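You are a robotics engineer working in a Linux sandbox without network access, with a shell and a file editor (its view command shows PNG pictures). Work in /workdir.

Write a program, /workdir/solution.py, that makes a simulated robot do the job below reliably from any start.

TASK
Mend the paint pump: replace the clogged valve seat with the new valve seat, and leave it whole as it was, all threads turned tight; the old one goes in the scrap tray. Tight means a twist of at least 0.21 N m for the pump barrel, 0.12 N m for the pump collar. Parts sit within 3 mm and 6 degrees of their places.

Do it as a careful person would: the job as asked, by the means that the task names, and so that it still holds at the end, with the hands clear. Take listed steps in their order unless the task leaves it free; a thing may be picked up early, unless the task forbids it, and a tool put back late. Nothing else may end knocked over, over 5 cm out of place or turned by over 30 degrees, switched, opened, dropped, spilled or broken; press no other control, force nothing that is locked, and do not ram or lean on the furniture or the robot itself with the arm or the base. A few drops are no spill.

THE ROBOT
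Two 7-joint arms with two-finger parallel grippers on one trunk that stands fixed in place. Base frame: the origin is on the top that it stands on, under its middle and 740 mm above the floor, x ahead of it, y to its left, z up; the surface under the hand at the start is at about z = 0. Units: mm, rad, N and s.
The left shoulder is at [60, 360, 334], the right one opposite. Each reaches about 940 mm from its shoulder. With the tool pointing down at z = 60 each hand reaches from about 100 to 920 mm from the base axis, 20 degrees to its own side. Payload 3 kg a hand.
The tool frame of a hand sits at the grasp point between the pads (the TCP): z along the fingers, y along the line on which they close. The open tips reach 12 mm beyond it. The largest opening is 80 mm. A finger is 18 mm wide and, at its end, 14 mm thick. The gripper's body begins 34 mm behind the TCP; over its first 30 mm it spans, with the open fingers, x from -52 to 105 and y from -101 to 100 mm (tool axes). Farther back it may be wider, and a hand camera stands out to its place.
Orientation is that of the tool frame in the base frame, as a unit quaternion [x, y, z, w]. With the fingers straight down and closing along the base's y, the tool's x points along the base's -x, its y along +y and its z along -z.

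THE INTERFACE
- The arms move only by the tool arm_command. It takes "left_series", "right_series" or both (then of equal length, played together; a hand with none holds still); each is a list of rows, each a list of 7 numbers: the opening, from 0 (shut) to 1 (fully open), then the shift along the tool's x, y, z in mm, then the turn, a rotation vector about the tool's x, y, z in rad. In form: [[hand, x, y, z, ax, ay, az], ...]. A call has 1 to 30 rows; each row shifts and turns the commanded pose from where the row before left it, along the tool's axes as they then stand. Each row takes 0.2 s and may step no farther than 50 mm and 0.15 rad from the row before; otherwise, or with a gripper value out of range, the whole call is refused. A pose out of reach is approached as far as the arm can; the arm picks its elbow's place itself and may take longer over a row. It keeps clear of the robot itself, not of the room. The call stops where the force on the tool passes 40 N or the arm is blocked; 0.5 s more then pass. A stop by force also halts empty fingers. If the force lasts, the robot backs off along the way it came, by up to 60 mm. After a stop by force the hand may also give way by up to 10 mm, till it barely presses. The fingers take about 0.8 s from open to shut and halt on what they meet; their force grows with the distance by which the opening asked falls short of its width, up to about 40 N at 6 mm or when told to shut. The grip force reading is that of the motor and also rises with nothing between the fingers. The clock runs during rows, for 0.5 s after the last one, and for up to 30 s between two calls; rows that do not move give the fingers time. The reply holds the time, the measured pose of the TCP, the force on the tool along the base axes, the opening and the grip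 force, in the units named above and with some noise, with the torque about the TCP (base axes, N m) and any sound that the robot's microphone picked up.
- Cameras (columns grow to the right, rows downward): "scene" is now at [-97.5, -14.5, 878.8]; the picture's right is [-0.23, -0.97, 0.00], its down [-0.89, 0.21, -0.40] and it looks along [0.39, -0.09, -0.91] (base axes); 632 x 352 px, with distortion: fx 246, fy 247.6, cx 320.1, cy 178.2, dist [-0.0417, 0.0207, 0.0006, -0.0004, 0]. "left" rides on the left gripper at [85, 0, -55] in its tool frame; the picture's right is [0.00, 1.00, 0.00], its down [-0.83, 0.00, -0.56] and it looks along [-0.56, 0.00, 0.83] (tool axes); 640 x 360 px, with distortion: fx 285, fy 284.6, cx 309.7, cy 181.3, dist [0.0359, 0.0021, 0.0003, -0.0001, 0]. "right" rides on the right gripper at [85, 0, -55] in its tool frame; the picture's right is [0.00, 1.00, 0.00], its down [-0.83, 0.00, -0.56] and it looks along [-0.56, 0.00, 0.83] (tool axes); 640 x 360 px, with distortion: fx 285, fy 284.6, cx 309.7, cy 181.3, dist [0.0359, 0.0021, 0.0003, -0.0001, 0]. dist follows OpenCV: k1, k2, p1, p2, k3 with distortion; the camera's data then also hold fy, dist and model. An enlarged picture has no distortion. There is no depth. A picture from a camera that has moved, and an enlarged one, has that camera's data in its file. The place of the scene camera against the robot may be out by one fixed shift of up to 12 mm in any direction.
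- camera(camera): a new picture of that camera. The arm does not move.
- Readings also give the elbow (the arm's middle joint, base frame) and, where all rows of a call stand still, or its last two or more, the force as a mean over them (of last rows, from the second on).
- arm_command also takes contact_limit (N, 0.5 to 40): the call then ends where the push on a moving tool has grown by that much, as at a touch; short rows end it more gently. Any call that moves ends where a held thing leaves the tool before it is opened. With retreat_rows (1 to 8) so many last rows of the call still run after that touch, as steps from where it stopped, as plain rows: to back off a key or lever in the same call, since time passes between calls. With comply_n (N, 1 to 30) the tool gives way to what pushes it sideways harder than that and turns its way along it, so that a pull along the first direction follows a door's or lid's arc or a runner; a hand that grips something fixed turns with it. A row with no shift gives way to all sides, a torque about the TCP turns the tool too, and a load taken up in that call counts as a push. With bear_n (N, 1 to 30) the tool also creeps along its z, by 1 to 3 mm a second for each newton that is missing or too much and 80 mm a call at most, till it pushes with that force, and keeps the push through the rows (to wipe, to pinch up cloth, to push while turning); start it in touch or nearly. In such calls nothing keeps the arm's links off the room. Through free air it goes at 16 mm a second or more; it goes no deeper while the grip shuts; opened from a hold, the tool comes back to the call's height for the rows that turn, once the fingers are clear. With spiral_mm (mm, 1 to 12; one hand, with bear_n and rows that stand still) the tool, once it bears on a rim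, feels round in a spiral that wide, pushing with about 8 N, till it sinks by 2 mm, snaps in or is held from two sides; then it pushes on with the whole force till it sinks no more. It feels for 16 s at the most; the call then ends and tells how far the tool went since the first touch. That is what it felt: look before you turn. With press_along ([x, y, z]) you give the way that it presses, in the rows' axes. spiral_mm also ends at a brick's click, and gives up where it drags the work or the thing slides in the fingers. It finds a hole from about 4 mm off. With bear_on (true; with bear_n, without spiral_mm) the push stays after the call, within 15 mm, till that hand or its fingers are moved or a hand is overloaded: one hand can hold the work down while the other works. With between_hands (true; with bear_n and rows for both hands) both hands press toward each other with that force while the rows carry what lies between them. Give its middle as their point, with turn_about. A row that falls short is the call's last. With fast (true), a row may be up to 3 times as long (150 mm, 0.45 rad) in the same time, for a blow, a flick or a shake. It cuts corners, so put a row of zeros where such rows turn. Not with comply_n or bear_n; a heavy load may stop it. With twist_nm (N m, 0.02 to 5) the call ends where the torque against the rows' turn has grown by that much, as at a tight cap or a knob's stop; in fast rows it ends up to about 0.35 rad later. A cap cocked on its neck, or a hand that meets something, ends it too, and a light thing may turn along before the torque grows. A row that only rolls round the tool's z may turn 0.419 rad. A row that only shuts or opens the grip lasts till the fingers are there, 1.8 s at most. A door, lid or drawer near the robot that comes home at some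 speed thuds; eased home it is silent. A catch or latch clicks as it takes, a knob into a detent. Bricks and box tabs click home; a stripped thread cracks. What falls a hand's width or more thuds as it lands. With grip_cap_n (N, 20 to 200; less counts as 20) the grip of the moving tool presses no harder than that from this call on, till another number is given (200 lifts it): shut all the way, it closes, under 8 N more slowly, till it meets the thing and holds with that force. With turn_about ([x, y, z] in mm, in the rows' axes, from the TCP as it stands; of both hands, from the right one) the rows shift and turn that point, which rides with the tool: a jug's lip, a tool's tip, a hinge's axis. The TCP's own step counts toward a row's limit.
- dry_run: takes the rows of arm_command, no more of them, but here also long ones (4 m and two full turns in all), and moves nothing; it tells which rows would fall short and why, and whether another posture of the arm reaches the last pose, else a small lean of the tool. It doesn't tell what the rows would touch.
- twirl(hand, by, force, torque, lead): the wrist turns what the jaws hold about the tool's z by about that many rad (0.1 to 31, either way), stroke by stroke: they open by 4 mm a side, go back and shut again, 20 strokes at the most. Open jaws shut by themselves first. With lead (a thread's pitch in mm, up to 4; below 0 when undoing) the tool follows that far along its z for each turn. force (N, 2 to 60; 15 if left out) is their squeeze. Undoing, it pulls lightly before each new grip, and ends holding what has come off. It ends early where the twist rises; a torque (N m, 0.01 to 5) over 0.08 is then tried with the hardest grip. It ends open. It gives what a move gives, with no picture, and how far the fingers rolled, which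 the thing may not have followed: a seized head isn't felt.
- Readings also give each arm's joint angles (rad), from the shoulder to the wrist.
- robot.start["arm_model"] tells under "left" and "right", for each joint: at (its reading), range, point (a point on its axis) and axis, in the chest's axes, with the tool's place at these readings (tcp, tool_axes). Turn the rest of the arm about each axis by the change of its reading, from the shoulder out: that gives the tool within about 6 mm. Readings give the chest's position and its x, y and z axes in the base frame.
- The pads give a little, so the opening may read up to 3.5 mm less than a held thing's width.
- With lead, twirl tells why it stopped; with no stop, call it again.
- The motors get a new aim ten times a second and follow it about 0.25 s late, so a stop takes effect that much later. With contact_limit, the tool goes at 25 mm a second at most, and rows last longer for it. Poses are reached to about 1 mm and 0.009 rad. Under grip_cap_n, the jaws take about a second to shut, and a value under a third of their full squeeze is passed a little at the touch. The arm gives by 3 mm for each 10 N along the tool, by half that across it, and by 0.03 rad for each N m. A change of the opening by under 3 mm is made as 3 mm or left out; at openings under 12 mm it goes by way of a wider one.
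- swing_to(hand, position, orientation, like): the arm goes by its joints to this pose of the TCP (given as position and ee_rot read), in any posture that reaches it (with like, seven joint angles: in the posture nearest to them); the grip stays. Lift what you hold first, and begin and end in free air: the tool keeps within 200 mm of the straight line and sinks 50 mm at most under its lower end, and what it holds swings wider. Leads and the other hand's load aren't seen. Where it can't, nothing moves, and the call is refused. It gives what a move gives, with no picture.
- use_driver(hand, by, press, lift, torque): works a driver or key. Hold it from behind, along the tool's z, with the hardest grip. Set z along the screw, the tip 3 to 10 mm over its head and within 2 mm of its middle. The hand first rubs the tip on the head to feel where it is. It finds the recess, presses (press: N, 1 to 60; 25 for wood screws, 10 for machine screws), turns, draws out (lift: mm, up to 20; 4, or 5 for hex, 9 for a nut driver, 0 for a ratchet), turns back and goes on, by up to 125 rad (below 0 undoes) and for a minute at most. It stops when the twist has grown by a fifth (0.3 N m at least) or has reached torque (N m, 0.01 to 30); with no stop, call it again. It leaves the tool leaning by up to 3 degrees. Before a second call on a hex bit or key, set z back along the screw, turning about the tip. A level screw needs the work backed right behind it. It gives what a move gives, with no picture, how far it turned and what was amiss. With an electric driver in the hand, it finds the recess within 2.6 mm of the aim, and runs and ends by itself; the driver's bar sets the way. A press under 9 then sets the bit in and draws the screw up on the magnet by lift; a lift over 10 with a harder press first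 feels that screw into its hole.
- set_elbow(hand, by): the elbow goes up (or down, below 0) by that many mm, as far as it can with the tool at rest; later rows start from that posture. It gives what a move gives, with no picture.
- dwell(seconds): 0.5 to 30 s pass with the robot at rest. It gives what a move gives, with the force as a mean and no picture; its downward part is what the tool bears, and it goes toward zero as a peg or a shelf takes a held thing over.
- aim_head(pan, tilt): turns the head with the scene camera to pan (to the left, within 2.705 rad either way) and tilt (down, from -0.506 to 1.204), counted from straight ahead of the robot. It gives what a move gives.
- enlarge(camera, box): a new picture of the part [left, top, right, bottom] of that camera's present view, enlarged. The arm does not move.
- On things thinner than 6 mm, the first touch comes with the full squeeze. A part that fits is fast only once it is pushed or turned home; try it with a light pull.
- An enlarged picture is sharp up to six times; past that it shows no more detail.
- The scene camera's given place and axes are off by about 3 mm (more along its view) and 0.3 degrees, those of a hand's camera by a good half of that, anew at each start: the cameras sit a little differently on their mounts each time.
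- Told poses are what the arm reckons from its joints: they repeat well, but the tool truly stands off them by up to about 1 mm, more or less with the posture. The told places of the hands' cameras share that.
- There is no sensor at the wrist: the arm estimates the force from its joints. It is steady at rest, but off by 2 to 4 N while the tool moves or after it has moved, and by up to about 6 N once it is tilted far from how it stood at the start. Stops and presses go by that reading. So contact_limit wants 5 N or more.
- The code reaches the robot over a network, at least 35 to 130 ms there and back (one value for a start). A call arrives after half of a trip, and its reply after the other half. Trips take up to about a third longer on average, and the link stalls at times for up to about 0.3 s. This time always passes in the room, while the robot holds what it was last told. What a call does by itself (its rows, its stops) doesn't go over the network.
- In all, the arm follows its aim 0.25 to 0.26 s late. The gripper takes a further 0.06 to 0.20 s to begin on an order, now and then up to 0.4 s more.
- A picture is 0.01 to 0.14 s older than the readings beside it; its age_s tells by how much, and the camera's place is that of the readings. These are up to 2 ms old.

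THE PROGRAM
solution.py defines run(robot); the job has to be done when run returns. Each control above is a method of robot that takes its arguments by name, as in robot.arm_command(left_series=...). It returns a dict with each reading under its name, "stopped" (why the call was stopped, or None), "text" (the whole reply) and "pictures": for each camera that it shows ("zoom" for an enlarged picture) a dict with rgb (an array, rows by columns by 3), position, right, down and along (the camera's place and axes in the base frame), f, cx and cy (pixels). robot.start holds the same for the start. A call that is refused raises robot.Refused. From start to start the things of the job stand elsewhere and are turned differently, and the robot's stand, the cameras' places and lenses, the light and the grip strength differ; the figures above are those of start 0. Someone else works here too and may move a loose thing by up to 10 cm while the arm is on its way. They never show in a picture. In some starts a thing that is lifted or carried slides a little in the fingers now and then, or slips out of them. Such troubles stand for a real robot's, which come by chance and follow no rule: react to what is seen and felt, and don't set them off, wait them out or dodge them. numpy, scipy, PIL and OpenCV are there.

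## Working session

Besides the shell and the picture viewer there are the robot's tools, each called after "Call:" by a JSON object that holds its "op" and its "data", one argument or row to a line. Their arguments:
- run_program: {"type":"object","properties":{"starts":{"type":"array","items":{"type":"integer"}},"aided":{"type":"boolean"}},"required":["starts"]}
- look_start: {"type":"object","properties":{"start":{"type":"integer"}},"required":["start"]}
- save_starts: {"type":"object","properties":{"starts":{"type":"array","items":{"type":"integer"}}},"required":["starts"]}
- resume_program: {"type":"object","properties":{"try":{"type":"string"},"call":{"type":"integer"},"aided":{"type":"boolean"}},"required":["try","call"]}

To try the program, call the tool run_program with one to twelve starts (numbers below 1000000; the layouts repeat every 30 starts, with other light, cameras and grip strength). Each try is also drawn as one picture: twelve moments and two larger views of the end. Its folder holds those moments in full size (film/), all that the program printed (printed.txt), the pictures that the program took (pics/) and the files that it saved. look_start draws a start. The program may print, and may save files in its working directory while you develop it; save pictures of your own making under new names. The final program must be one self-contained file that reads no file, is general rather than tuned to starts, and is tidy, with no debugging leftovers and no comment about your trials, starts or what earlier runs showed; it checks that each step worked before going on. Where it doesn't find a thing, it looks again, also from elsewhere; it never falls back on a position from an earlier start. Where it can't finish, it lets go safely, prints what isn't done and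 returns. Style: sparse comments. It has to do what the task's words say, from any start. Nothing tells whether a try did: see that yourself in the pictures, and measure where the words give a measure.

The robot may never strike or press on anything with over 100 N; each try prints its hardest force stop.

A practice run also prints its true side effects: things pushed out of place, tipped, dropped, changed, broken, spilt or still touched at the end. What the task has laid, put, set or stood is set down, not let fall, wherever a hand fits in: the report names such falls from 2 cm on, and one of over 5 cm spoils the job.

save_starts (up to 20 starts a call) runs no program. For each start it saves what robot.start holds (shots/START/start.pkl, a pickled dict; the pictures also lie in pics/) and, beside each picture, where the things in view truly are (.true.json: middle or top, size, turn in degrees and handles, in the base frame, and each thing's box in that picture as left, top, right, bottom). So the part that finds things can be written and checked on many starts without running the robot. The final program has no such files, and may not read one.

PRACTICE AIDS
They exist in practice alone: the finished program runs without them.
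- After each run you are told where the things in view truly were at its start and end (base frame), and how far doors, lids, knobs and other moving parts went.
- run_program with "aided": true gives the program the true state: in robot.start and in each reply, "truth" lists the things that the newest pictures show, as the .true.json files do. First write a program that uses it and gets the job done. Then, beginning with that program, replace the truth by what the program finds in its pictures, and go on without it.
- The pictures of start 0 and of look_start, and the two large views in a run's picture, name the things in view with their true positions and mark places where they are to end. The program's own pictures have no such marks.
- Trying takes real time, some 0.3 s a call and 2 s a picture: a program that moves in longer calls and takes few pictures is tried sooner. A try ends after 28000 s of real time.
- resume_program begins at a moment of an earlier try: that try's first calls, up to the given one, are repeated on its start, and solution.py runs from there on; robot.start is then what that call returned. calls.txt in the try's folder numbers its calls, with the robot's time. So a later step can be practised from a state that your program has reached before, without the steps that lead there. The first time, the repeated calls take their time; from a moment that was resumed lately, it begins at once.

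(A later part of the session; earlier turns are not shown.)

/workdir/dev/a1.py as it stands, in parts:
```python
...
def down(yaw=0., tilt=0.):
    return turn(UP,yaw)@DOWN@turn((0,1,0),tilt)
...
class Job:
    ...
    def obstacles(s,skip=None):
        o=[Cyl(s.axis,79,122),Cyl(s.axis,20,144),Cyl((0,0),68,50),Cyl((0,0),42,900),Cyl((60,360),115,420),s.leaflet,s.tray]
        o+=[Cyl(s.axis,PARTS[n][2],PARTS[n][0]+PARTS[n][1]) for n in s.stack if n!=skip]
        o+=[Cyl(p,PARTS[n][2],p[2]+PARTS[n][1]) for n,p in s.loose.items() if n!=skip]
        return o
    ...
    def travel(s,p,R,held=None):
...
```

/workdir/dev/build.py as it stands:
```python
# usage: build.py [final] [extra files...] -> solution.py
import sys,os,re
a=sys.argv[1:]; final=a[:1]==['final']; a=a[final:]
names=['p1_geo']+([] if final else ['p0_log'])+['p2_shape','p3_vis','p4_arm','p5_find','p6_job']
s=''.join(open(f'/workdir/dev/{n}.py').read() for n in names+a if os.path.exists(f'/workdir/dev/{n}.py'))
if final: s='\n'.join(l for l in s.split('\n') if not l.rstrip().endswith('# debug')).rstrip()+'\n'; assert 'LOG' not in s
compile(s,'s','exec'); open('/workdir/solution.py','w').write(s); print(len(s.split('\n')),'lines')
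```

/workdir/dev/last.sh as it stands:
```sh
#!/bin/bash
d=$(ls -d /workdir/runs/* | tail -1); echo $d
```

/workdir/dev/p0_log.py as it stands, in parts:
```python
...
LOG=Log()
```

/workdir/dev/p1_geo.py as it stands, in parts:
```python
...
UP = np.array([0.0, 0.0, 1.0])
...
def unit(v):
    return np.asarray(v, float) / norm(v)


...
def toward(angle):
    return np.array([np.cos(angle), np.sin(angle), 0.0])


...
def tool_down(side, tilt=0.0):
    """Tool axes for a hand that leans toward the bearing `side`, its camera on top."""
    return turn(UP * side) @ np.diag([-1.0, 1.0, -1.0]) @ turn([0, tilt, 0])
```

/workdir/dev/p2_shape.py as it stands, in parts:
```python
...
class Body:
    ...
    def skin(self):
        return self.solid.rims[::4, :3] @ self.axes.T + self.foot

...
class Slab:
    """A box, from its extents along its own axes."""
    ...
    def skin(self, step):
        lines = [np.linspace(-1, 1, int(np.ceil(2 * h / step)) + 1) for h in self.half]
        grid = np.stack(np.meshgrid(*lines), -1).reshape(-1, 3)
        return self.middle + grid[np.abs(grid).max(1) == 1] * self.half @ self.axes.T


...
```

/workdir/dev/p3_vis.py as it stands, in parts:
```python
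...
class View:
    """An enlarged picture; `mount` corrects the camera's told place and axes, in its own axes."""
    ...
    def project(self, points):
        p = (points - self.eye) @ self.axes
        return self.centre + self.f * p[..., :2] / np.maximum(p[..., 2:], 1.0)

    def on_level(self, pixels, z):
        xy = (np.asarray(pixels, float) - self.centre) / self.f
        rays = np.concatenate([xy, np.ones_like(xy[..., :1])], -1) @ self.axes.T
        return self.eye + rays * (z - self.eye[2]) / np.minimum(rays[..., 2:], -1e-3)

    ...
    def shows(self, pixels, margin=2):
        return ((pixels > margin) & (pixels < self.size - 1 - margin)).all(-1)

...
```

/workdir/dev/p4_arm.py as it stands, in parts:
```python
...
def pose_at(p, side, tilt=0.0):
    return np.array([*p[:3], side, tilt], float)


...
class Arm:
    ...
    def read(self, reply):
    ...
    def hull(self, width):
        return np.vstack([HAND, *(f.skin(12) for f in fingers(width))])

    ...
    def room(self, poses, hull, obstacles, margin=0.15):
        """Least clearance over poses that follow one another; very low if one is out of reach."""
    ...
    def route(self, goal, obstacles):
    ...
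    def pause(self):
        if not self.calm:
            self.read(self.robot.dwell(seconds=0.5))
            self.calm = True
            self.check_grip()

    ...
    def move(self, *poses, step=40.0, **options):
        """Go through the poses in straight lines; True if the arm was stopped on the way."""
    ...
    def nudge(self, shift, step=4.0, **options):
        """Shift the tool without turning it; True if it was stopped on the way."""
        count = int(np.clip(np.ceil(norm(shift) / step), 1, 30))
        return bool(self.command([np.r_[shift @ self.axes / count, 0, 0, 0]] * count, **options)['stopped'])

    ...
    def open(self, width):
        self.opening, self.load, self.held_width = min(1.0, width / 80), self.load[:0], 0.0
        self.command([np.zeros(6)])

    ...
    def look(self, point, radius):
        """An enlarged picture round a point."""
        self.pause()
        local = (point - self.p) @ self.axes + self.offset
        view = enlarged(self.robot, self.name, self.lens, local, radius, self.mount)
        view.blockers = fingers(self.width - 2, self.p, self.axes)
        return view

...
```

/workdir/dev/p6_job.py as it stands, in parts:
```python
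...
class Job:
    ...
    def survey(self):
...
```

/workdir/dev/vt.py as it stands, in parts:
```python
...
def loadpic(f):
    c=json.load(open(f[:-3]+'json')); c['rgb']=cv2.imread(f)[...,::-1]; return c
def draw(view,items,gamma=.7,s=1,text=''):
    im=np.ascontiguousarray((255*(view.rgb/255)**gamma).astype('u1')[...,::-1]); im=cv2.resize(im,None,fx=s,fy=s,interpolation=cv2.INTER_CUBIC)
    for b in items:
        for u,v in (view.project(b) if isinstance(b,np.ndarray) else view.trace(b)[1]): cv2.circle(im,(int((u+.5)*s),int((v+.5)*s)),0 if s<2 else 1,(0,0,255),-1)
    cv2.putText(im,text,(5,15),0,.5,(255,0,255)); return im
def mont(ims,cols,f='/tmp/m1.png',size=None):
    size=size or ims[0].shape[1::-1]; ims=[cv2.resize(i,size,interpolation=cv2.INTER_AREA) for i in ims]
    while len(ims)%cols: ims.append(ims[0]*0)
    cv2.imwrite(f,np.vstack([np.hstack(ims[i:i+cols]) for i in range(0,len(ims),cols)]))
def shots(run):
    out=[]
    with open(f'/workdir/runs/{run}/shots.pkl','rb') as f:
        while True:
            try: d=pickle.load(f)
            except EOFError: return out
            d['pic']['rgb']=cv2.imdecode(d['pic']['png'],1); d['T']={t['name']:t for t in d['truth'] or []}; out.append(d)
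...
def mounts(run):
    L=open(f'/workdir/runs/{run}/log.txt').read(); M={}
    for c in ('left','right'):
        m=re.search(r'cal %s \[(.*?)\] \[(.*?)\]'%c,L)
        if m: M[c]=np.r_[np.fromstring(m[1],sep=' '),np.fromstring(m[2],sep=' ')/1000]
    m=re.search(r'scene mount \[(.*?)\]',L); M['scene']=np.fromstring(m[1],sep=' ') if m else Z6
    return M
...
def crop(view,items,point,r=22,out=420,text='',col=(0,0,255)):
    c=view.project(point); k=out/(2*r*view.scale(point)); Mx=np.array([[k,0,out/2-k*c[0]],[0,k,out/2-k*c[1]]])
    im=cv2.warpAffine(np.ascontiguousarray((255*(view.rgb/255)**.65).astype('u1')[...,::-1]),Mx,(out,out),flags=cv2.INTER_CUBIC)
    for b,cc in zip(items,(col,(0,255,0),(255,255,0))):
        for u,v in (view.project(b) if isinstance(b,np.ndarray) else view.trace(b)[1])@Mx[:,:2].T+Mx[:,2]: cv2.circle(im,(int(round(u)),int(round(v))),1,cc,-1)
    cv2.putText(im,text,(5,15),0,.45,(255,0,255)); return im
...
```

Call:
{"op": "run_program", "data": {
  "starts": [0,3,2,7],
  "aided": true
}}

```text
start 0: the program ran to its end; ended at 741 s after 479 calls; force stops 0; side effects: pump tub was pushed out of place; pump barrel is still touched; pump head is still touched; picture: runs/025_start0/film.png
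truly, at the start (base frame, mm): valve seat middle [371.0, -109.0, 10.0], turned 58.0 degrees; pump barrel middle [350.0, 100.0, 178.0], turned -90.0 degrees; pump collar middle [350.0, 100.0, 222.0], turned -90.0 degrees; pump head middle [350.0, 79.0, 270.0], turned -90.0 degrees; pump scrap top [188.0, -114.0, 4.0], turned -144.0 degrees; leaflet middle [615.0, 11.0, 133.0], turned -88.0 degrees; paint tub middle [350.0, 100.0, 72.0], turned -90.0 degrees
truly, at the end (base frame, mm): pump plunger middle [287.0, 614.0, 477.0], turned -139.0 degrees; pump barrel middle [307.0, 634.0, 425.0], turned 134.0 degrees; pump collar middle [293.0, 620.0, 465.0], turned 135.0 degrees; pump head middle [260.0, 589.0, 496.0], turned -139.0 degrees; clogged valve seat middle [187.0, -117.0, 14.0], turned -45.0 degrees; pump scrap top [188.0, -114.0, 4.0], turned -144.0 degrees; paint tub middle [341.0, 668.0, 330.0], turned -93.0 degrees

start 3: the program ran to its end; ended at 616 s after 421 calls; force stops 0; side effects: none; picture: runs/025_start3/film.png
truly, at the start (base frame, mm): valve seat middle [416.0, 18.0, 10.0], turned 115.0 degrees; pump plunger middle [350.0, 150.0, 236.0], turned -90.0 degrees; pump barrel middle [350.0, 150.0, 178.0], turned -90.0 degrees; pump collar middle [350.0, 150.0, 222.0], turned -90.0 degrees; pump head middle [350.0, 129.0, 270.0], turned -90.0 degrees; pump scrap top [161.0, 1.0, 4.0], turned 46.0 degrees; leaflet middle [604.0, 67.0, 133.0], turned -93.0 degrees; paint tub middle [350.0, 150.0, 72.0], turned -90.0 degrees
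truly, at the end (base frame, mm): valve seat middle [348.0, 147.0, 146.0], turned 16.0 degrees; pump plunger middle [348.0, 147.0, 236.0], turned -130.0 degrees; pump barrel middle [348.0, 146.0, 178.0], turned 136.0 degrees; pump collar middle [348.0, 146.0, 222.0], turned 136.0 degrees; pump head middle [335.0, 131.0, 270.0], turned -130.0 degrees; clogged valve seat middle [158.0, -1.0, 14.0], turned -179.0 degrees; pump scrap top [161.0, 1.0, 4.0], turned 46.0 degrees

start 2: the program ran to its end; ended at 387 s after 242 calls; force stops 1, the hardest at 40 N; side effects: none; picture: runs/025_start2/film.png
truly, at the start (base frame, mm): pump barrel middle [250.0, 100.0, 178.0], turned -90.0 degrees; pump collar middle [250.0, 100.0, 222.0], turned -90.0 degrees; pump head middle [250.0, 79.0, 270.0], turned -90.0 degrees; pump scrap top [291.0, -91.0, 4.0], turned -110.0 degrees; leaflet middle [531.0, 25.0, 133.0], turned -94.0 degrees; table easel middle [866.0, 448.0, 605.0], turned 175.0 degrees; easel back leg middle [853.0, 301.0, 553.0], turned to -0.0 degrees (shut 0.0, open 30.0); scrap tray middle [291.0, -91.0, 14.0], turned -110.0 degrees
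truly, at the end (base frame, mm): valve seat middle [88.0, -7.0, 10.0], turned -168.0 degrees; steel poppet middle [209.0, 139.0, 133.0], turned -83.0 degrees; poppet cage middle [301.0, 101.0, 142.0], turned -86.0 degrees; spring middle [301.0, 101.0, 166.0], turned -86.0 degrees; pump barrel middle [260.0, 269.0, 46.0], turned 161.0 degrees; pump collar middle [260.0, 269.0, 90.0], turned 161.0 degrees; pump head middle [255.0, 249.0, 112.0], turned -104.0 degrees; paint tub middle [248.0, 100.0, 72.0], turned -87.0 degrees; leaflet middle [531.0, 25.0, 133.0], turned -94.0 degrees
truly, parts that move: easel back leg turns from 0 (shut) to 30 (open) degrees: -0 at the start, -0 to -0 on the way, -0 at the end
Not done: Failed('the right arm was held up')

start 7: the program ran to its end; ended at 379 s after 236 calls; force stops 0; side effects: none; picture: runs/025_start7/film.png
truly, at the start (base frame, mm): valve seat middle [446.0, -45.0, 10.0], turned -130.0 degrees; pump barrel middle [350.0, 150.0, 178.0], turned -90.0 degrees; pump collar middle [350.0, 150.0, 222.0], turned -90.0 degrees; pump head middle [350.0, 129.0, 270.0], turned -90.0 degrees; pump scrap top [358.0, -174.0, 4.0], turned -116.0 degrees; leaflet middle [639.0, -36.0, 133.0], turned -89.0 degrees
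truly, at the end (base frame, mm): valve seat middle [446.0, -45.0, 10.0], turned -130.0 degrees; steel poppet middle [312.0, 110.0, 133.0], turned -96.0 degrees; poppet cage middle [389.0, 189.0, 142.0], turned -82.0 degrees; spring middle [388.0, 189.0, 166.0], turned -83.0 degrees; pump barrel middle [410.0, 301.0, 46.0], turned 90.0 degrees; pump collar middle [410.0, 301.0, 90.0], turned 90.0 degrees; pump head middle [411.0, 280.0, 112.0], turned -87.0 degrees; clogged valve seat middle [351.0, 151.0, 146.0], turned -81.0 degrees; pump scrap top [358.0, -174.0, 4.0], turned -116.0 degrees
Not done: Failed('the old seat cannot be gripped')
```

```bash
cd /workdir && cat > dev/lg.sh <<'E'
#!/bin/bash
# lg.sh run [from-pattern] [lines]  (no arm steps)
grep -v " \. [lr] n=" /workdir/runs/$1/log.txt | grep -v " shot " | sed 's/np.float64//g; s/  */ /g; s/pump //g; s/paint //g; s/\.0\b//g' | sed -n "/${2:-.}/,\$p" | head -${3:-400} | cut -c1-${W:-170}
E
cat > dev/lf.sh <<'E'
#!/bin/bash
# lf.sh run t0 t1 (all lines in a time span)
awk -v a=$2 -v b=$3 '$1+0>=a && $1+0<=b' /workdir/runs/$1/log.txt | sed 's/np.float64//g; s/  */ /g; s/pump //g; s/paint //g; s/\.0\b//g' | cut -c1-${W:-190}
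E
chmod +x dev/l?.sh; dev/lg.sh 025_start3 "PLAN cag" | grep -v " tub \["; echo; dev/lg.sh 025_start0 "barrel set on"
```

```text
 259.5 PLAN cag l [75. 0.]
 265.7 take cage [348.89 152.54 147. ] 0.85 0.6
 271.8 gripped [-0.1 0.21 0. ] 0.55
 277.6 held cage [-0.19 -0.22 0.62] tilt -0.6 [0.58 0.73 0.68]
 282 set down cage 0.8
 285.1 PLAN pop l [75. 0.]
 287.4 take poppet [348.74 151.92 150. ] 0.87 0.87
 293.1 gripped [-0.84 0.21 -0. ] 0.78
 297.9 held poppet [ 0.27 0.01 -0.25] tilt 1.3 [0.56 0.72 0.66]
 302.3 set down poppet 0.1
 304.8 PLAN old l [60. 0.]
 307.4 take old seat [348.55 151.61 136. ] 0.66 0.66
 315 gripped [-1.09 0.08 0.01] 0.52
 323.1 held old seat [-1.56 -0.15 0.02] tilt 0.1 [0.2 0.45 0.6 ]
 327.7 set down old seat 0.1
 330.2 PLAN new l [120. -9.]
 339.8 take new seat [415.49 18.44 0. ] 0.74 0.74
 345.5 gripped [-0.56 -0.83 0.08] 0.64
 359.7 held new seat [-1.81 0.54 0.59] tilt -0.9 [0.68 0.74 0.8 ]
 362.3 held new seat [0.31 0.25 0.56] tilt 1.5 [0.81 0.87 0.82]
 369.4 insert new seat 1 [ -0.03 0.01 136.97]
 371.9 after [0.08 0.31 0. ] 0.7868746253491449
 371.9 PLAN pop l [60. 0.]
 375.7 take poppet [311.16 112.08 124. ] 0.79 0.79
 383.2 gripped [-0.13 0.34 -0. ] 0.8
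 387.8 held poppet [0. 0. 0.] tilt -0 [0.8 0.74 0.72]
 390.2 held poppet [0. 0. 0.] tilt 0 [0.75 0.73 0.7 ]
 397.2 insert poppet 0 [ -0.5 0.15 150.01]
 399.5 after [-0.28 -0.14 0. ] 0.904117196725515
 399.5 PLAN cag l [60. 0.]
 402.9 take cage [387.23 190.12 124. ] 0.87 0.58
 409.1 gripped [-0.54 0.17 0. ] 0.72
 414.3 held cage [-0.16 -0.19 0.27] tilt -0.4 [0.67 0.71 0.66]
 416.9 held cage [0. 0. 0.] tilt 0 [0.71 0.67 0.63]
 429.8 insert cage 1.6 [ 0.57 1.03 148.59]
 433.3 after [0.67 0.81 0. ] 0.8770576054474675
 442.5 parked [438.35 301.45 0. ] 0.68 [('barrel', [440, 301, 46], 177, 0), ('head', [440, 280, 112], -91, 0)]
 447.4 cap [ 0.73 -0.05 0.82] 0.93 [('barrel', [440, 301, 46], 177, 0), ('head', [439, 280, 112], -92, 0)]
 454.1 cap [ 0.85 -0.12 0.94] 0.92 [('barrel', [350, 152, 275], 177, 0), ('head', [350, 131, 341], -92, 0)]
 474.8 barrel set on 9.10755200629518
 479.4 stroke 0 [('barrel', [349, 151, 186], 27, 0), ('tub', [349, 150, 72], -89, 0), ('head', [349, 130, 270], -92, 0)]
 498 stroke 1 [('barrel', [349, 151, 185], -124, 0), ('tub', [349, 151, 72], -90, 0), ('head', [349, 130, 270], -92, 0)]
 505.8 barrel [-0.15 0.05 6.03] [-0.25 -0.25] 0.82 [('barrel', [349, 151, 185], -124, 0), ('head', [349, 130, 270], -92, 0)]
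 515.2 stroke 2 [('barrel', [349, 151, 183], 86, 0), ('tub', [349, 151, 72], -90, 0), ('head', [349, 130, 270], -92, 0)]
 529.8 stroke 3 [('barrel', [349, 151, 182], -64, 0), ('tub', [349, 151, 72], -90, 0), ('head', [349, 130, 270], -92, 0)]
 537.5 barrel [-0.04 0.13 4.65] [0.17 0.37] 0.8 [('barrel', [349, 151, 182], -64, 0), ('head', [349, 130, 270], -92, 0)]
 547.6 stroke 4 [('barrel', [349, 151, 181], 146, 0), ('tub', [349, 151, 72], -90, 0), ('head', [349, 130, 270], -92, 0)]
 564.6 stroke 5 [('barrel', [349, 151, 180], -4, 0), ('tub', [349, 151, 72], -90, 0), ('head', [349, 130, 270], -92, 0)]
 572.4 barrel [-0.08 -0.01 1.98] [0.21 0.4 ] 0.8 [('barrel', [349, 151, 180], -4, 0), ('head', [349, 130, 270], -92, 0)]
 584.3 stroke 6 [('barrel', [349, 151, 179], -154, 0), ('tub', [349, 151, 72], -90, 0), ('head', [349, 130, 270], -92, 0)]
 602.7 stroke 7 [('barrel', [348, 146, 178], 136, 0), ('tub', [348, 146, 72], -130, 0), ('head', [335, 131, 270], -130, 0)]
 610.3 barrel [ 0.08 -0.1 0.04] [-0. -0.19] 0.8 [('barrel', [348, 146, 178], 136, 0), ('head', [335, 131, 270], -130, 0)]

 562.3 barrel set on 9.377917537000542
 566.9 stroke 0 [('barrel', [350, 109, 186], 65, 0), ('tub', [350, 109, 72], -15, 0), ('head', [359, 90, 270], -66, 0)]
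 582 stroke 1 [('barrel', [350, 109, 185], -85, 0), ('tub', [350, 109, 72], -15, 0), ('head', [359, 90, 270], -66, 0)]
 589.8 tub [350.26 109.02] 0.87 [('tub', [350, 109, 72], -15, 0)]
 589.8 barrel [0.18 0.09 7.67] [0.13 0.41] 0.77 [('barrel', [350, 109, 185], -85, 0), ('head', [359, 90, 270], -66, 0)]
 600.2 stroke 2 [('barrel', [350, 109, 183], 125, 0), ('tub', [350, 109, 72], -15, 0), ('head', [359, 90, 270], -66, 0)]
 617.3 stroke 3 [('barrel', [350, 109, 182], -25, 0), ('tub', [350, 109, 72], -15, 0), ('head', [359, 90, 270], -66, 0)]
 625.1 tub [350.3 109.12] 0.94 [('tub', [350, 109, 72], -15, 0)]
 625.1 barrel [-0.03 0.15 4.5 ] [0.01 0.1 ] 0.79 [('barrel', [350, 109, 182], -24, 0), ('head', [359, 90, 270], -66, 0)]
 635.6 stroke 4 [('barrel', [350, 109, 181], -174, 0), ('tub', [350, 109, 72], -15, 0), ('head', [359, 90, 270], -66, 0)]
 651 stroke 5 [('barrel', [350, 109, 180], 36, 0), ('tub', [350, 109, 72], -15, 0), ('head', [359, 90, 270], -66, 0)]
 658.6 tub [350.23 108.63] 0.93 [('tub', [350, 109, 72], -15, 0)]
 658.6 barrel [-0.06 0.14 1.98] [0.02 0.09] 0.78 [('barrel', [350, 109, 180], 36, 0), ('head', [359, 90, 270], -66, 0)]
 669.1 stroke 6 [('barrel', [351, 109, 178], -114, 0), ('tub', [351, 109, 72], -16, 0), ('head', [359, 90, 270], -67, 0)]
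 683.7 stroke 7 [('barrel', [351, 108, 178], 100, 0), ('tub', [351, 108, 72], -130, 0), ('head', [330, 109, 270], 179, 0)]
 691.7 tub [350.79 108.26] 0.92 [('tub', [351, 108, 72], -130, 0)]
 691.7 barrel [-0.05 0.14 1.34] [0.16 0.28] 0.76 [('barrel', [351, 108, 178], 100, 0), ('head', [330, 109, 270], 179, 0)]
 704.3 stroke 8 [('barrel', [351, 108, 178], -46, 0), ('tub', [351, 108, 72], 83, 0), ('head', [368, 119, 270], 33, 0)]
 719.8 stroke 9 [('barrel', [350, 108, 178], 169, 0), ('tub', [350, 108, 72], -61, 0), ('head', [346, 87, 270], -103, 1)]
 727.8 tub [350.61 107.81] 0.94 [('tub', [350, 108, 72], -61, 0)]
 727.8 barrel [-0.01 0.08 1.03] [0.29 0.26] 0.76 [('barrel', [350, 108, 178], 169, 0), ('head', [346, 87, 270], -103, 1)]
```

```bash
cd /workdir && dev/lg.sh 025_start7 "PLAN old" 12; dev/lf.sh 025_start7 372 380; echo; dev/lg.sh 025_start2 "PLAN old"; tail -4 runs/025_start2/log.txt | cut -c1-400
```

```text
 311.4 PLAN old l [60. 0.]
 313.9 tub [349.87 151.42] 0.74 [('tub', [351, 150, 72], -82, 0)]
 313.9 take old seat [349.76 152.33 136. ] 0.67 0.27
 319.4 identify old seat [(0, (0.77)), (180, (0.57)), (58, (0.32)), (58, (0.19))]
 319.4 found old seat [358.46 152.49 124. ] [('valve seat', [446, -45, 10], -130, 0)]
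 319.4 PLAN old r [195. 17.]
 331.3 take old seat [347.44 149.04 124. ] 0.28 0.28
 340.7 identify old seat [(0, (0.77)), (180, (0.59)), (58, (0.24)), (58, (0.17))]
 340.7 found old seat [358.4 152.42 124. ] [('valve seat', [446, -45, 10], -130, 0)]
 340.7 PLAN old r [195. 26.]
 352.5 take old seat [348.87 149.05 124. ] 0.34 0.34
 352.5 PLAN old r [240. 0.]
 376.6 . r n=30 p=[ 355.6 -597.4 426.5] s=[-32.9 1.5] w=31.5 f=[ 1.7 0. -0.1] tz=-0.02 q3=-0.22 
 378 . r n=3 p=[ 300.5 -630.1 450.6] s=[-45. -0.1] w=31.5 f=[ 2.3 -0.2 0.8] tz=0.2 q3=-0.24 
 378 shot 39 scene take old seat
 378 shot 40 scene search old seat
 378 identify old seat [(0, (0.77)), (180, (0.58)), (58, (0.19)), (58, (0.33))]
 378 found old seat [358.46 152.48 124. ] [('valve seat', [446, -45, 10], -130, 0)]

 348.1 PLAN old r [0. 0.]
 350.6 tub [247.84 100.31] 0.8 [('tub', [248, 100, 72], -87, 0)]
 350.6 take old seat [248.23 100.06 136. ] 0.74 0.74
 358.7 gripped [-0.3 -0.29 0. ] 0.58
 365.9 held old seat [0. 0. 0.] tilt 0 [0.74 0.73 0.68]
 370.6 set down old seat 0.5
 373.3 PLAN new r [180. -30.]
 383.8 take new seat [88.77 -6.98 0. ] 0.79 0.79
 383.8     . r n=5 p=[88.3 -5.7 68.8] s=[-180.   -30.1] w=32.5 f=[ 0.6 -1.4  0.7] tz=-0.02 q3=-0.15  
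 383.8     shot 42 right take new seat
 383.8 take new seat [88.77 -6.98  0.  ] 0.79 0.79
 386.8     . r n=4 p=[87.5 -6.5 38.5] s=[-180.   -30.5] w=32.5 f=[ 1.8 -0.1 -0.8] tz=-0.08 q3=-0.16  ['stops so far: 1, the hardest at 40 N', 'stopped in row 4 (right hand): the force on the tool passed its limit at 40 N (the readings are from after the stop); the commanded pose is ']
```

```bash
cd /workdir && grep -h "paint tub" runs/025_start0/log.txt | sed 's/np.float64//g; s/  */ /g; s/pump //g; s/paint //g; s/\.0\b//g' | cut -c1-80 | head -14; tail -1 runs/025_start2/log.txt | cut -c100-900; ls runs/025_start2/film; cat > /tmp/t.py <<'E'
exec(open('dev/vt.py').read())
import glob
S=shots('025_start2'); M=mounts('025_start2')
fs=sorted(glob.glob('runs/025_start2/film/*'))
a=cv2.imread(fs[-1]); b=cv2.imread(fs[-2]); c=cv2.imread(fs[-3])
S7=shots('025_start7')
mont([a,b,draw(View(S[42]['pic']),[]),draw(View([s for s in S7 if s['tag']=='take old seat'][0]['pic']),[],gamma=1)],2,size=(640,360))
E
python3 /tmp/t.py
```

```text
 83.1 tub [349.56 100.06] 0.92 [('tub', [350, 100, 72], -90, 0)]
 213 tub [350.6 109.18] 0.63 [('tub', [351, 109, 72], -15, 0)]
 293.9 tub [350.22 108.96] 0.93 [('tub', [350, 109, 72], -15, 0)]
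 335.9 tub [349.24 109.46] 0.76 [('tub', [350, 109, 72], -15, 0)]
 361.6 tub [349.43 109.55] 0.75 [('tub', [350, 109, 72], -15, 0)]
 392.3 tub [349.41 109.51] 0.74 [('tub', [350, 109, 72], -15, 0)]
 432.8 tub [349.5 109.84] 0.61 [('tub', [350, 109, 72], -15, 0)]
 445.1 tub [349.46 109.9 ] 0.75 [('tub', [350, 109, 72], -15, 0)]
 464.8 tub [349.41 109.84] 0.68 [('tub', [350, 109, 72], -15, 0)]
 475.1 tub [349.56 109.91] 0.75 [('tub', [350, 109, 72], -15, 0)]
 504.2 tub [349.44 109.96] 0.72 [('tub', [350, 109, 72], -15, 0)]
 524.3 tub [349.68 109.95] 0.72 [('tub', [350, 109, 72], -15, 0)]
 528.7 tub [349.97 109.02] 0.77 [('tub', [350, 109, 72], -15, 0)]
 566.9 stroke 0 [('barrel', [350, 109, 186], 65, 0), ('tub', [350, 109, 72], -15
  ['stops so far: 1, the hardest at 40 N', 'stopped in row 4 (right hand): the force on the tool passed its limit at 40 N (the readings are from after the stop); the commanded pose is ']
00_0s.png
01_25s.png
02_42s.png
03_71s.png
04_93s.png
05_112s.png
06_145s.png
07_173s.png
08_218s.png
09_271s.png
10_320s.png
11_387s.png
```

View /tmp/m1.png

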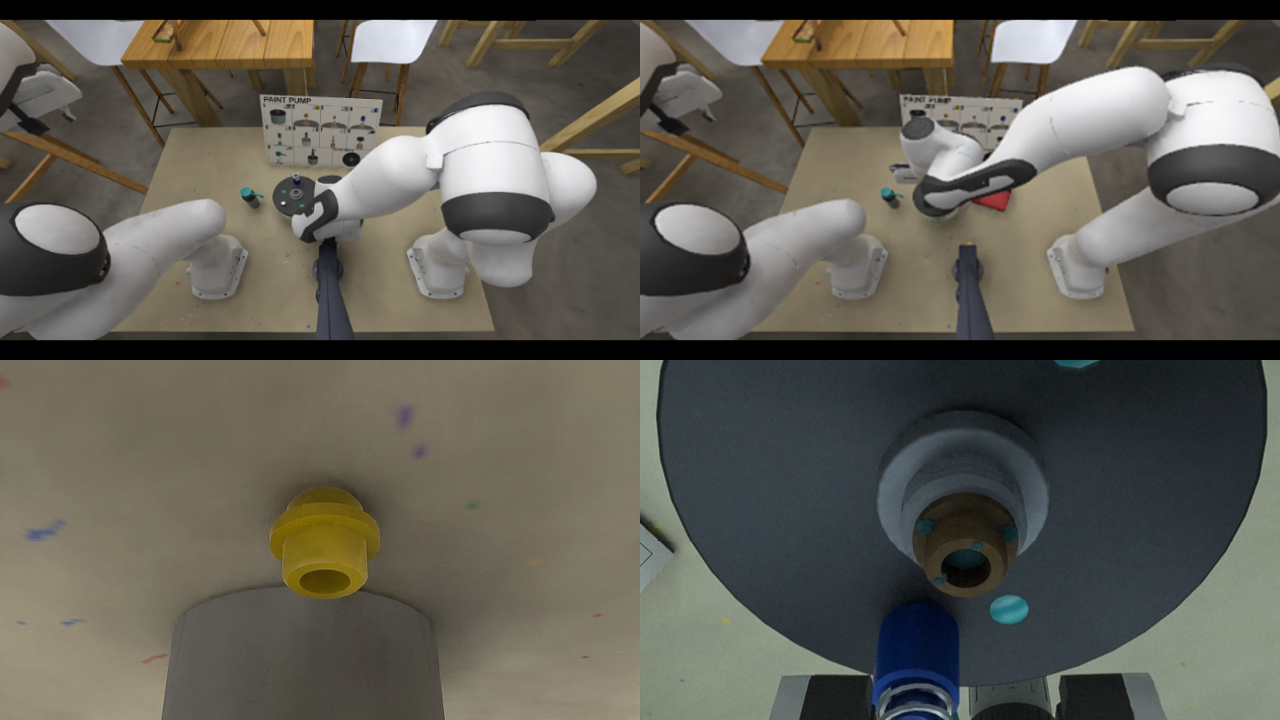

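```bash
cd /workdir
grep -n -i "collar" dev/a1.py | head -20 | cut -c1-200; cat > dev/x2.py <<'E'
def run(robot):
    job=Job(robot); L,a=job.arms
    job.survey()
    goal=pose_at([88.3,-6,95],np.pi,-0.53)
    job.travel(a,goal)
    L.travel(pose_at([130,260,130],np.pi/2,1.0),job.obstacles(L))
    for z in (70,55,45,38,32,27):
        st=a.move(pose_at([88.3,-6,z],np.pi,-0.53),step=3,contact_limit=8); a.pause()
        LOG('z',z,a.p,a.force,a.torque,a.joints)
        if st: break
    LOG.tag='side'; L.look(a.p+[60,0,70],150); L.look(a.p+[0,0,150],400); job.look(None,a.p+[60,0,70],150)
    a.nudge(UP*40)
E
python3 dev/build.py x2
```

```text
103:PARTS={'head':(256,28,60,16,30,'pump head'),'collar':(214,16,22,14,44,'pump collar'),'plunger':(204,64,13,51,12,'pump plunger'),'barrel':(132,92,20,73,38,'pump barrel'),
105:ORDER=['old','poppet','cage','spring','barrel','plunger','collar','head']
218:        if n=='collar':
233:            p=np.r_[s.axis,max(235,foot+tcp+rise) if n=='collar' else foot+tcp+rise]; a.line(p,R); a.settle(p,R,0.6); a.grip(0)
254:            a.grip(w+20); z=max(a.p[2],238.5) if n=='collar' else a.p[2]
256:        a.grip(w+20); p=np.r_[s.axis,237 if n=='collar' else foot+tcp]; a.line(p); a.line(p,down(np.pi/2)); a.settle(p,down(np.pi/2))
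262:        s.axis=np.array(s.T['pump collar']['centre'][:2])
283:            if n in ('collar','barrel'): s.unscrew(n,4 if n=='collar' else 6)
290:            s.insert(n,R,{'barrel':8,'collar':4}.get(n,0))
291:            if n in ('collar','barrel'): s.screw(n,0.3 if n=='barrel' else 0.18)
1408 lines
```

Call:
{"op": "run_program", "data": {
  "starts": [2],
  "aided": true
}}

```text
start 2: the program crashed; ended at 89 s after 47 calls; force stops 0; side effects: none; picture: runs/026_start2/film.png
truly, at the start (base frame, mm): pump barrel middle [250.0, 100.0, 178.0], turned -90.0 degrees; pump collar middle [250.0, 100.0, 222.0], turned -90.0 degrees; pump head middle [250.0, 79.0, 270.0], turned -90.0 degrees; pump scrap top [291.0, -91.0, 4.0], turned -110.0 degrees; leaflet middle [531.0, 25.0, 133.0], turned -94.0 degrees; table easel middle [866.0, 448.0, 605.0], turned 175.0 degrees; easel back leg middle [853.0, 301.0, 553.0], turned to -0.0 degrees (shut 0.0, open 30.0); scrap tray middle [291.0, -91.0, 14.0], turned -110.0 degrees
truly, at the end (base frame, mm): valve seat middle [88.0, -7.0, 10.0], turned -168.0 degrees; pump barrel middle [250.0, 100.0, 178.0], turned -90.0 degrees; pump collar middle [250.0, 100.0, 222.0], turned -90.0 degrees; pump head middle [250.0, 79.0, 270.0], turned -90.0 degrees; pump scrap top [291.0, -91.0, 4.0], turned -110.0 degrees; paint tub middle [250.0, 100.0, 72.0], turned -90.0 degrees; scrap tray middle [291.0, -91.0, 14.0], turned -110.0 degrees; leaflet middle [531.0, 25.0, 133.0], turned -94.0 degrees
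truly, parts that move: easel back leg turns from 0 (shut) to 30 (open) degrees: -0 at the start, -0 to -0 on the way, -0 at the end
Traceback (most recent call last):
  File "solution.py", line 1401, in run
    L.travel(pose_at([130,260,130],np.pi/2,1.0),job.obstacles(L))
    ~~~~~~~~^^^^^^^^^^^^^^^^^^^^^^^^^^^^^^^^^^^^^^^^^^^^^^^^^^^^^
  File "solution.py", line 603, in travel
    raise Failed(f'the {self.name} arm finds no clear way')
<run_path>.Failed: the left arm finds no clear way
```

```bash
cd /workdir && r=$(basename $(dev/last.sh)); grep -E " z [0-9]|stopped" runs/$r/log.txt | cut -c1-250; cat > /tmp/t.py <<E
exec(open('dev/vt.py').read())
S=shots('$r'); M=mounts('$r')
S=[s for s in S if s['tag']=='side']
mont([draw(View(s['pic'],M[s['cam']]),[]) for s in S],2,size=(640,360))
E
python3 /tmp/t.py
```

```text
Traceback (most recent call last):
  File "/tmp/t.py", line 4, in <module>
    mont([draw(View(s['pic'],M[s['cam']]),[]) for s in S],2,size=(640,360))
    ~~~~^^^^^^^^^^^^^^^^^^^^^^^^^^^^^^^^^^^^^^^^^^^^^^^^^^^^^^^^^^^^^^^^^^^
  File "<string>", line 15, in mont
ValueError: need at least one array to concatenate
```

View /tmp/m1.png

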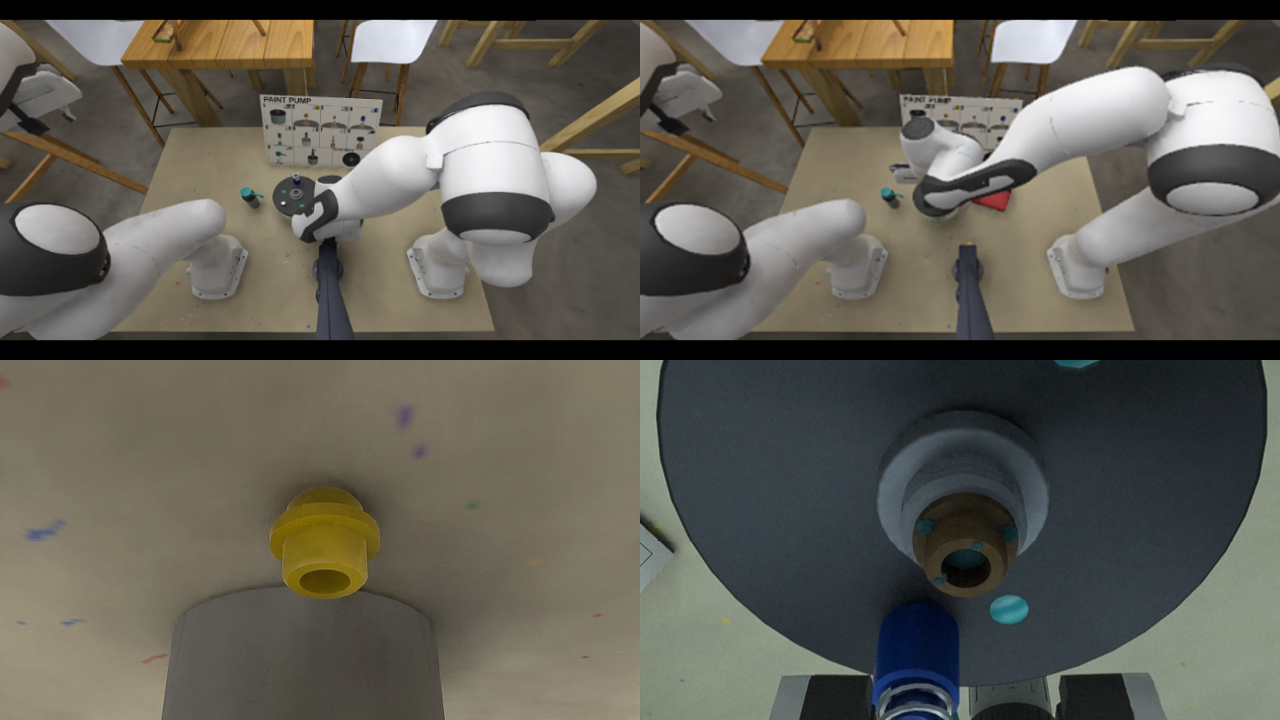

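```bash
cd /workdir && cat > dev/x2.py <<'E'
def run(robot):
    job=Job(robot); L,a=job.arms
    job.survey()
    goal=pose_at([88.3,-6,95],np.pi,-0.53)
    a.open(32)
    job.travel(a,goal)
    for z in (70,55,45,38,32,27):
        st=a.move(pose_at([88.3,-6,z],np.pi,-0.53),step=3,contact_limit=10); a.pause()
        LOG(' z',z,a.p,a.force,a.torque,a.joints)
        if st: break
    LOG.tag='side'; job.look(None,a.p+[60,0,70],150); a.look(a.p,200)
    T=np.array([150,0,70.]); opts=[]
    for az in np.radians([20,40,60,75,90]):
      for r in (280,340,400):
        for z in (60,120,180,240):
          for sd in np.radians([-40,-20,0,20,40]):
            for tl in (0.5,0.8,1.1):
              for sg in (0,1):
                pose=pose_at(T+r*toward(az)+UP*z,az+sd+np.pi*sg,tl*(1-2*sg)*(1-0.3*sg)); A=tool_down(*pose[3:]); c=(T-pose[:3])@A; px=L.lens.project(c)
                if (c-L.lens.eye)@L.lens.axes[:,2]>100 and L.lens.shows(px,70): opts.append((z-100*az+.3*r,pose))
    for _,pose in sorted(opts,key=lambda o:o[0]):
        if L.room([pose],L.hull(80),job.obstacles(L))>25 and L.route(pose,job.obstacles(L)):
            L.travel(pose,job.obstacles(L)); L.look(T,130); L.look(T+UP*100,400); break
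    a.nudge(UP*40)
E
python3 dev/build.py x2
```

```text
1420 lines
```

Call:
{"op": "run_program", "data": {
  "starts": [2],
  "aided": true
}}

```text
start 2: the program ran to its end; ended at 115 s after 65 calls; force stops 1, the hardest at 40 N; side effects: none; picture: runs/027_start2/film.png
truly, at the start (base frame, mm): pump barrel middle [250.0, 100.0, 178.0], turned -90.0 degrees; pump collar middle [250.0, 100.0, 222.0], turned -90.0 degrees; pump head middle [250.0, 79.0, 270.0], turned -90.0 degrees; pump scrap top [291.0, -91.0, 4.0], turned -110.0 degrees; leaflet middle [531.0, 25.0, 133.0], turned -94.0 degrees; table easel middle [866.0, 448.0, 605.0], turned 175.0 degrees; easel back leg middle [853.0, 301.0, 553.0], turned to -0.0 degrees (shut 0.0, open 30.0); scrap tray middle [291.0, -91.0, 14.0], turned -110.0 degrees
truly, at the end (base frame, mm): valve seat middle [88.0, -7.0, 10.0], turned -168.0 degrees; pump barrel middle [250.0, 100.0, 178.0], turned -90.0 degrees; pump collar middle [250.0, 100.0, 222.0], turned -90.0 degrees; pump head middle [250.0, 79.0, 270.0], turned -90.0 degrees; paint tub middle [250.0, 100.0, 72.0], turned -90.0 degrees; scrap tray middle [291.0, -91.0, 14.0], turned -110.0 degrees; leaflet middle [531.0, 25.0, 133.0], turned -94.0 degrees
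truly, parts that move: easel back leg turns from 0 (shut) to 30 (open) degrees: -0 at the start, -0 to -0 on the way, -0 at the end
```

```bash
cd /workdir && r=$(basename $(dev/last.sh)); grep -E " z [0-9]|stopped" runs/$r/log.txt | cut -c1-250; rm /tmp/m1.png; cat > /tmp/t.py <<E
exec(open('dev/vt.py').read())
S=shots('$r'); M=mounts('$r')
S=[s for s in S if s['tag']=='side']
mont([draw(View(s['pic'],M[s['cam']]),[]) for s in S],2,size=(640,360))
E
python3 /tmp/t.py
```

```text
  92.4  z 70 [88.9  -5.45 70.3 ] [ 2.  -1.3 -0.5] [ 0.2   0.1  -0.07] [ 1.14  0.16  0.22  2.69  0.92  0.62 -2.63]
  95.3  z 55 [88.7  -5.95 55.1 ] [ 0.2 -0.9 -0.8] [ 0.19  0.05 -0.07] [ 1.13  0.22  0.23  2.68  0.94  0.59 -2.67]
  97.9  z 45 [87.6  -5.95 45.4 ] [ 1.4  0.5 -0.9] [-0.16  0.26 -0.03] [ 1.13  0.26  0.23  2.67  0.97  0.57 -2.7 ]
 100.3  z 38 [88.6  -5.75 37.6 ] [ 1.3 -0.1 -0.4] [ 0.04  0.06 -0.01] [ 1.13  0.28  0.24  2.66  1.    0.54 -2.73]
 102.6     . r n=2 p=[88.8 -6.6 33.9] s=[-180.2  -29.8] w=31.6 f=[ 1.3 -0.3  0.1] tz=-0.03 q3=0.25 {'contact_limit': 10} ['stops so far: 1, the hardest at 40 N', 'stopped in row 2 (right hand): the force on the tool passed its limit at 40 N (the read
 102.6  z 32 [88.8  -6.65 33.9 ] [ 1.3 -0.2  0. ] [-0.01  0.06 -0.05] [ 1.12  0.29  0.25  2.66  1.02  0.53 -2.75]
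```

View /tmp/m1.png

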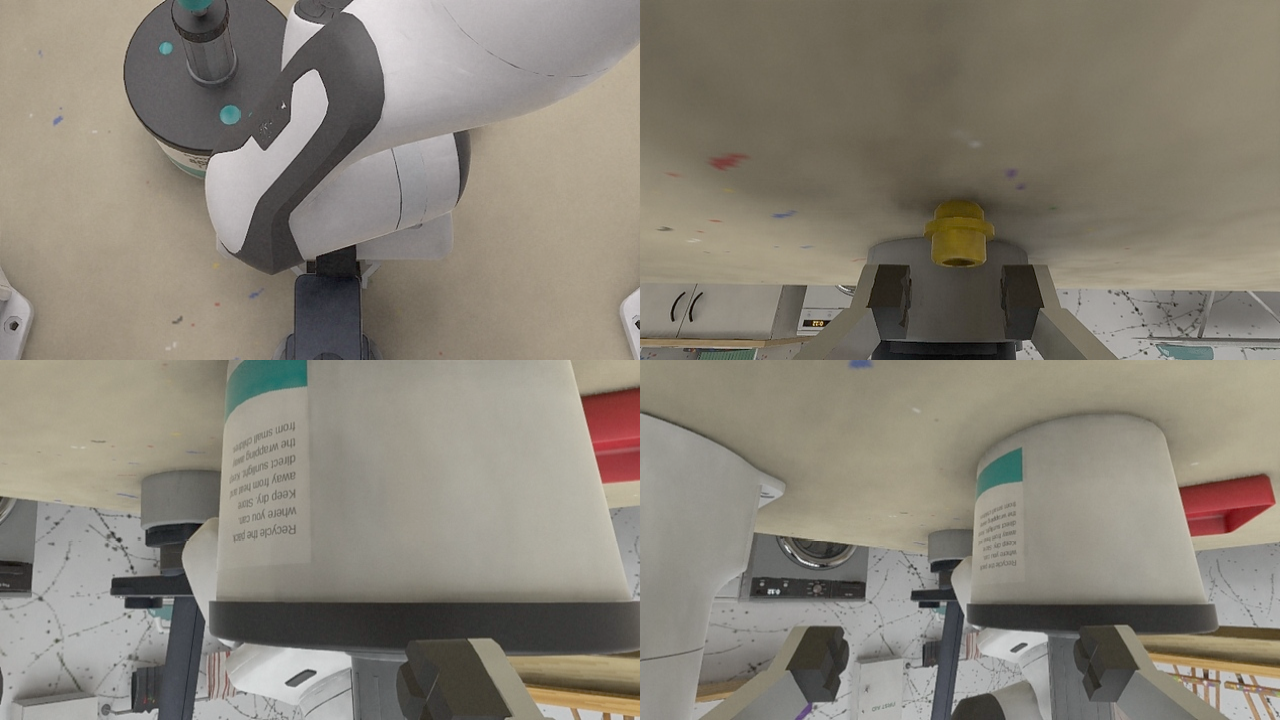

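```bash
cd /workdir && cat > /tmp/t.py <<E
exec(open('dev/vt.py').read())
st=pickle.load(open('shots/2/start.pkl','rb')); print(st['arm_model']['right']['range'])
S=shots('027_start2'); M=mounts('027_start2')
S=[s for s in S if s['tag']=='side']; V=[View(s['pic'],M[s['cam']]) for s in S]
def ray(v,px): return unit(v.axes@np.r_[(np.array(px)-v.centre)/v.f,1])
v=V[2]; print(v.eye)
for name,px in (('base top L',(140,168)),('base bot L',(142,125)),('disc',(143,185)),('neck',(160,205)),('plate L lo',(112,218)),('plate L hi',(112,236)),('knob',(125,247)),('mast',(172,250)),('mast',(165,350))):
    r=ray(v,px); t=-(v.eye@[r[0],r[1],0])/(r[0]**2+r[1]**2); print(name,v.eye+t*r)
v=V[0]
for z in (100,130,150,170): print(z,v.on_level(np.array([[296,275],[360,275],[318,246],[355,246]])*v.size[0]/640,z)[:,:2].round().tolist())
# crop of the post in saved pictures
ims=[]
for n in range(20):
  for c in ('left','right'):
    p=loadpic(f'shots/{n}/pics/000_{c}.png'); w=View(p); px=w.project(np.array([0,0,100.]))
    if w.shows(px,45): ims.append(crop(w,[],np.array([0,0,100.]),130,300,f'{n}{c}'))
S=shots('025_start0')+shots('025_start2')+shots('025_start3')
for s in S:
    w=View(s['pic']); px=w.project(np.array([20,0,100.]))
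    if s['cam']!='scene' and w.shows(px,30) and (np.array([0,0,100.])-w.eye)@w.axes[:,2]>50: ims.append(crop(w,[Slab([(-60,60),(-25,25),(130,150)]).skin(200)],np.array([0,0,100.]),130,300,s['tag']))
print(len(ims)); mont(ims[:8],4)
E
python3 /tmp/t.py
```

```text
[[-2.86234, 2.86234], [-1.72788, 1.72788], [-2.86234, 2.86234], [0.10472, 3.03687], [-2.86234, 2.86234], [-0.57596, 3.12414], [-3.64774, 2.07694]]
[360.82 306.79 108.88]
base top L [-29.    42.83  46.89]
base bot L [-28.49  41.87   5.71]
disc [-27.54  40.1   62.71]
neck [-19.37  26.26  80.98]
plate L lo [-39.33  65.13  93.15]
plate L hi [-39.15  64.67 109.07]
knob [-34.39  53.69 118.77]
mast [-13.01  16.77 121.64]
mast [-16.16  21.34 207.04]
100 [[72.0, 24.0], [72.0, -28.0], [96.0, 6.0], [96.0, -25.0]]
130 [[66.0, 23.0], [66.0, -27.0], [89.0, 6.0], [89.0, -24.0]]
150 [[62.0, 23.0], [62.0, -26.0], [84.0, 6.0], [84.0, -23.0]]
170 [[58.0, 23.0], [58.0, -25.0], [79.0, 6.0], [79.0, -22.0]]
11
```

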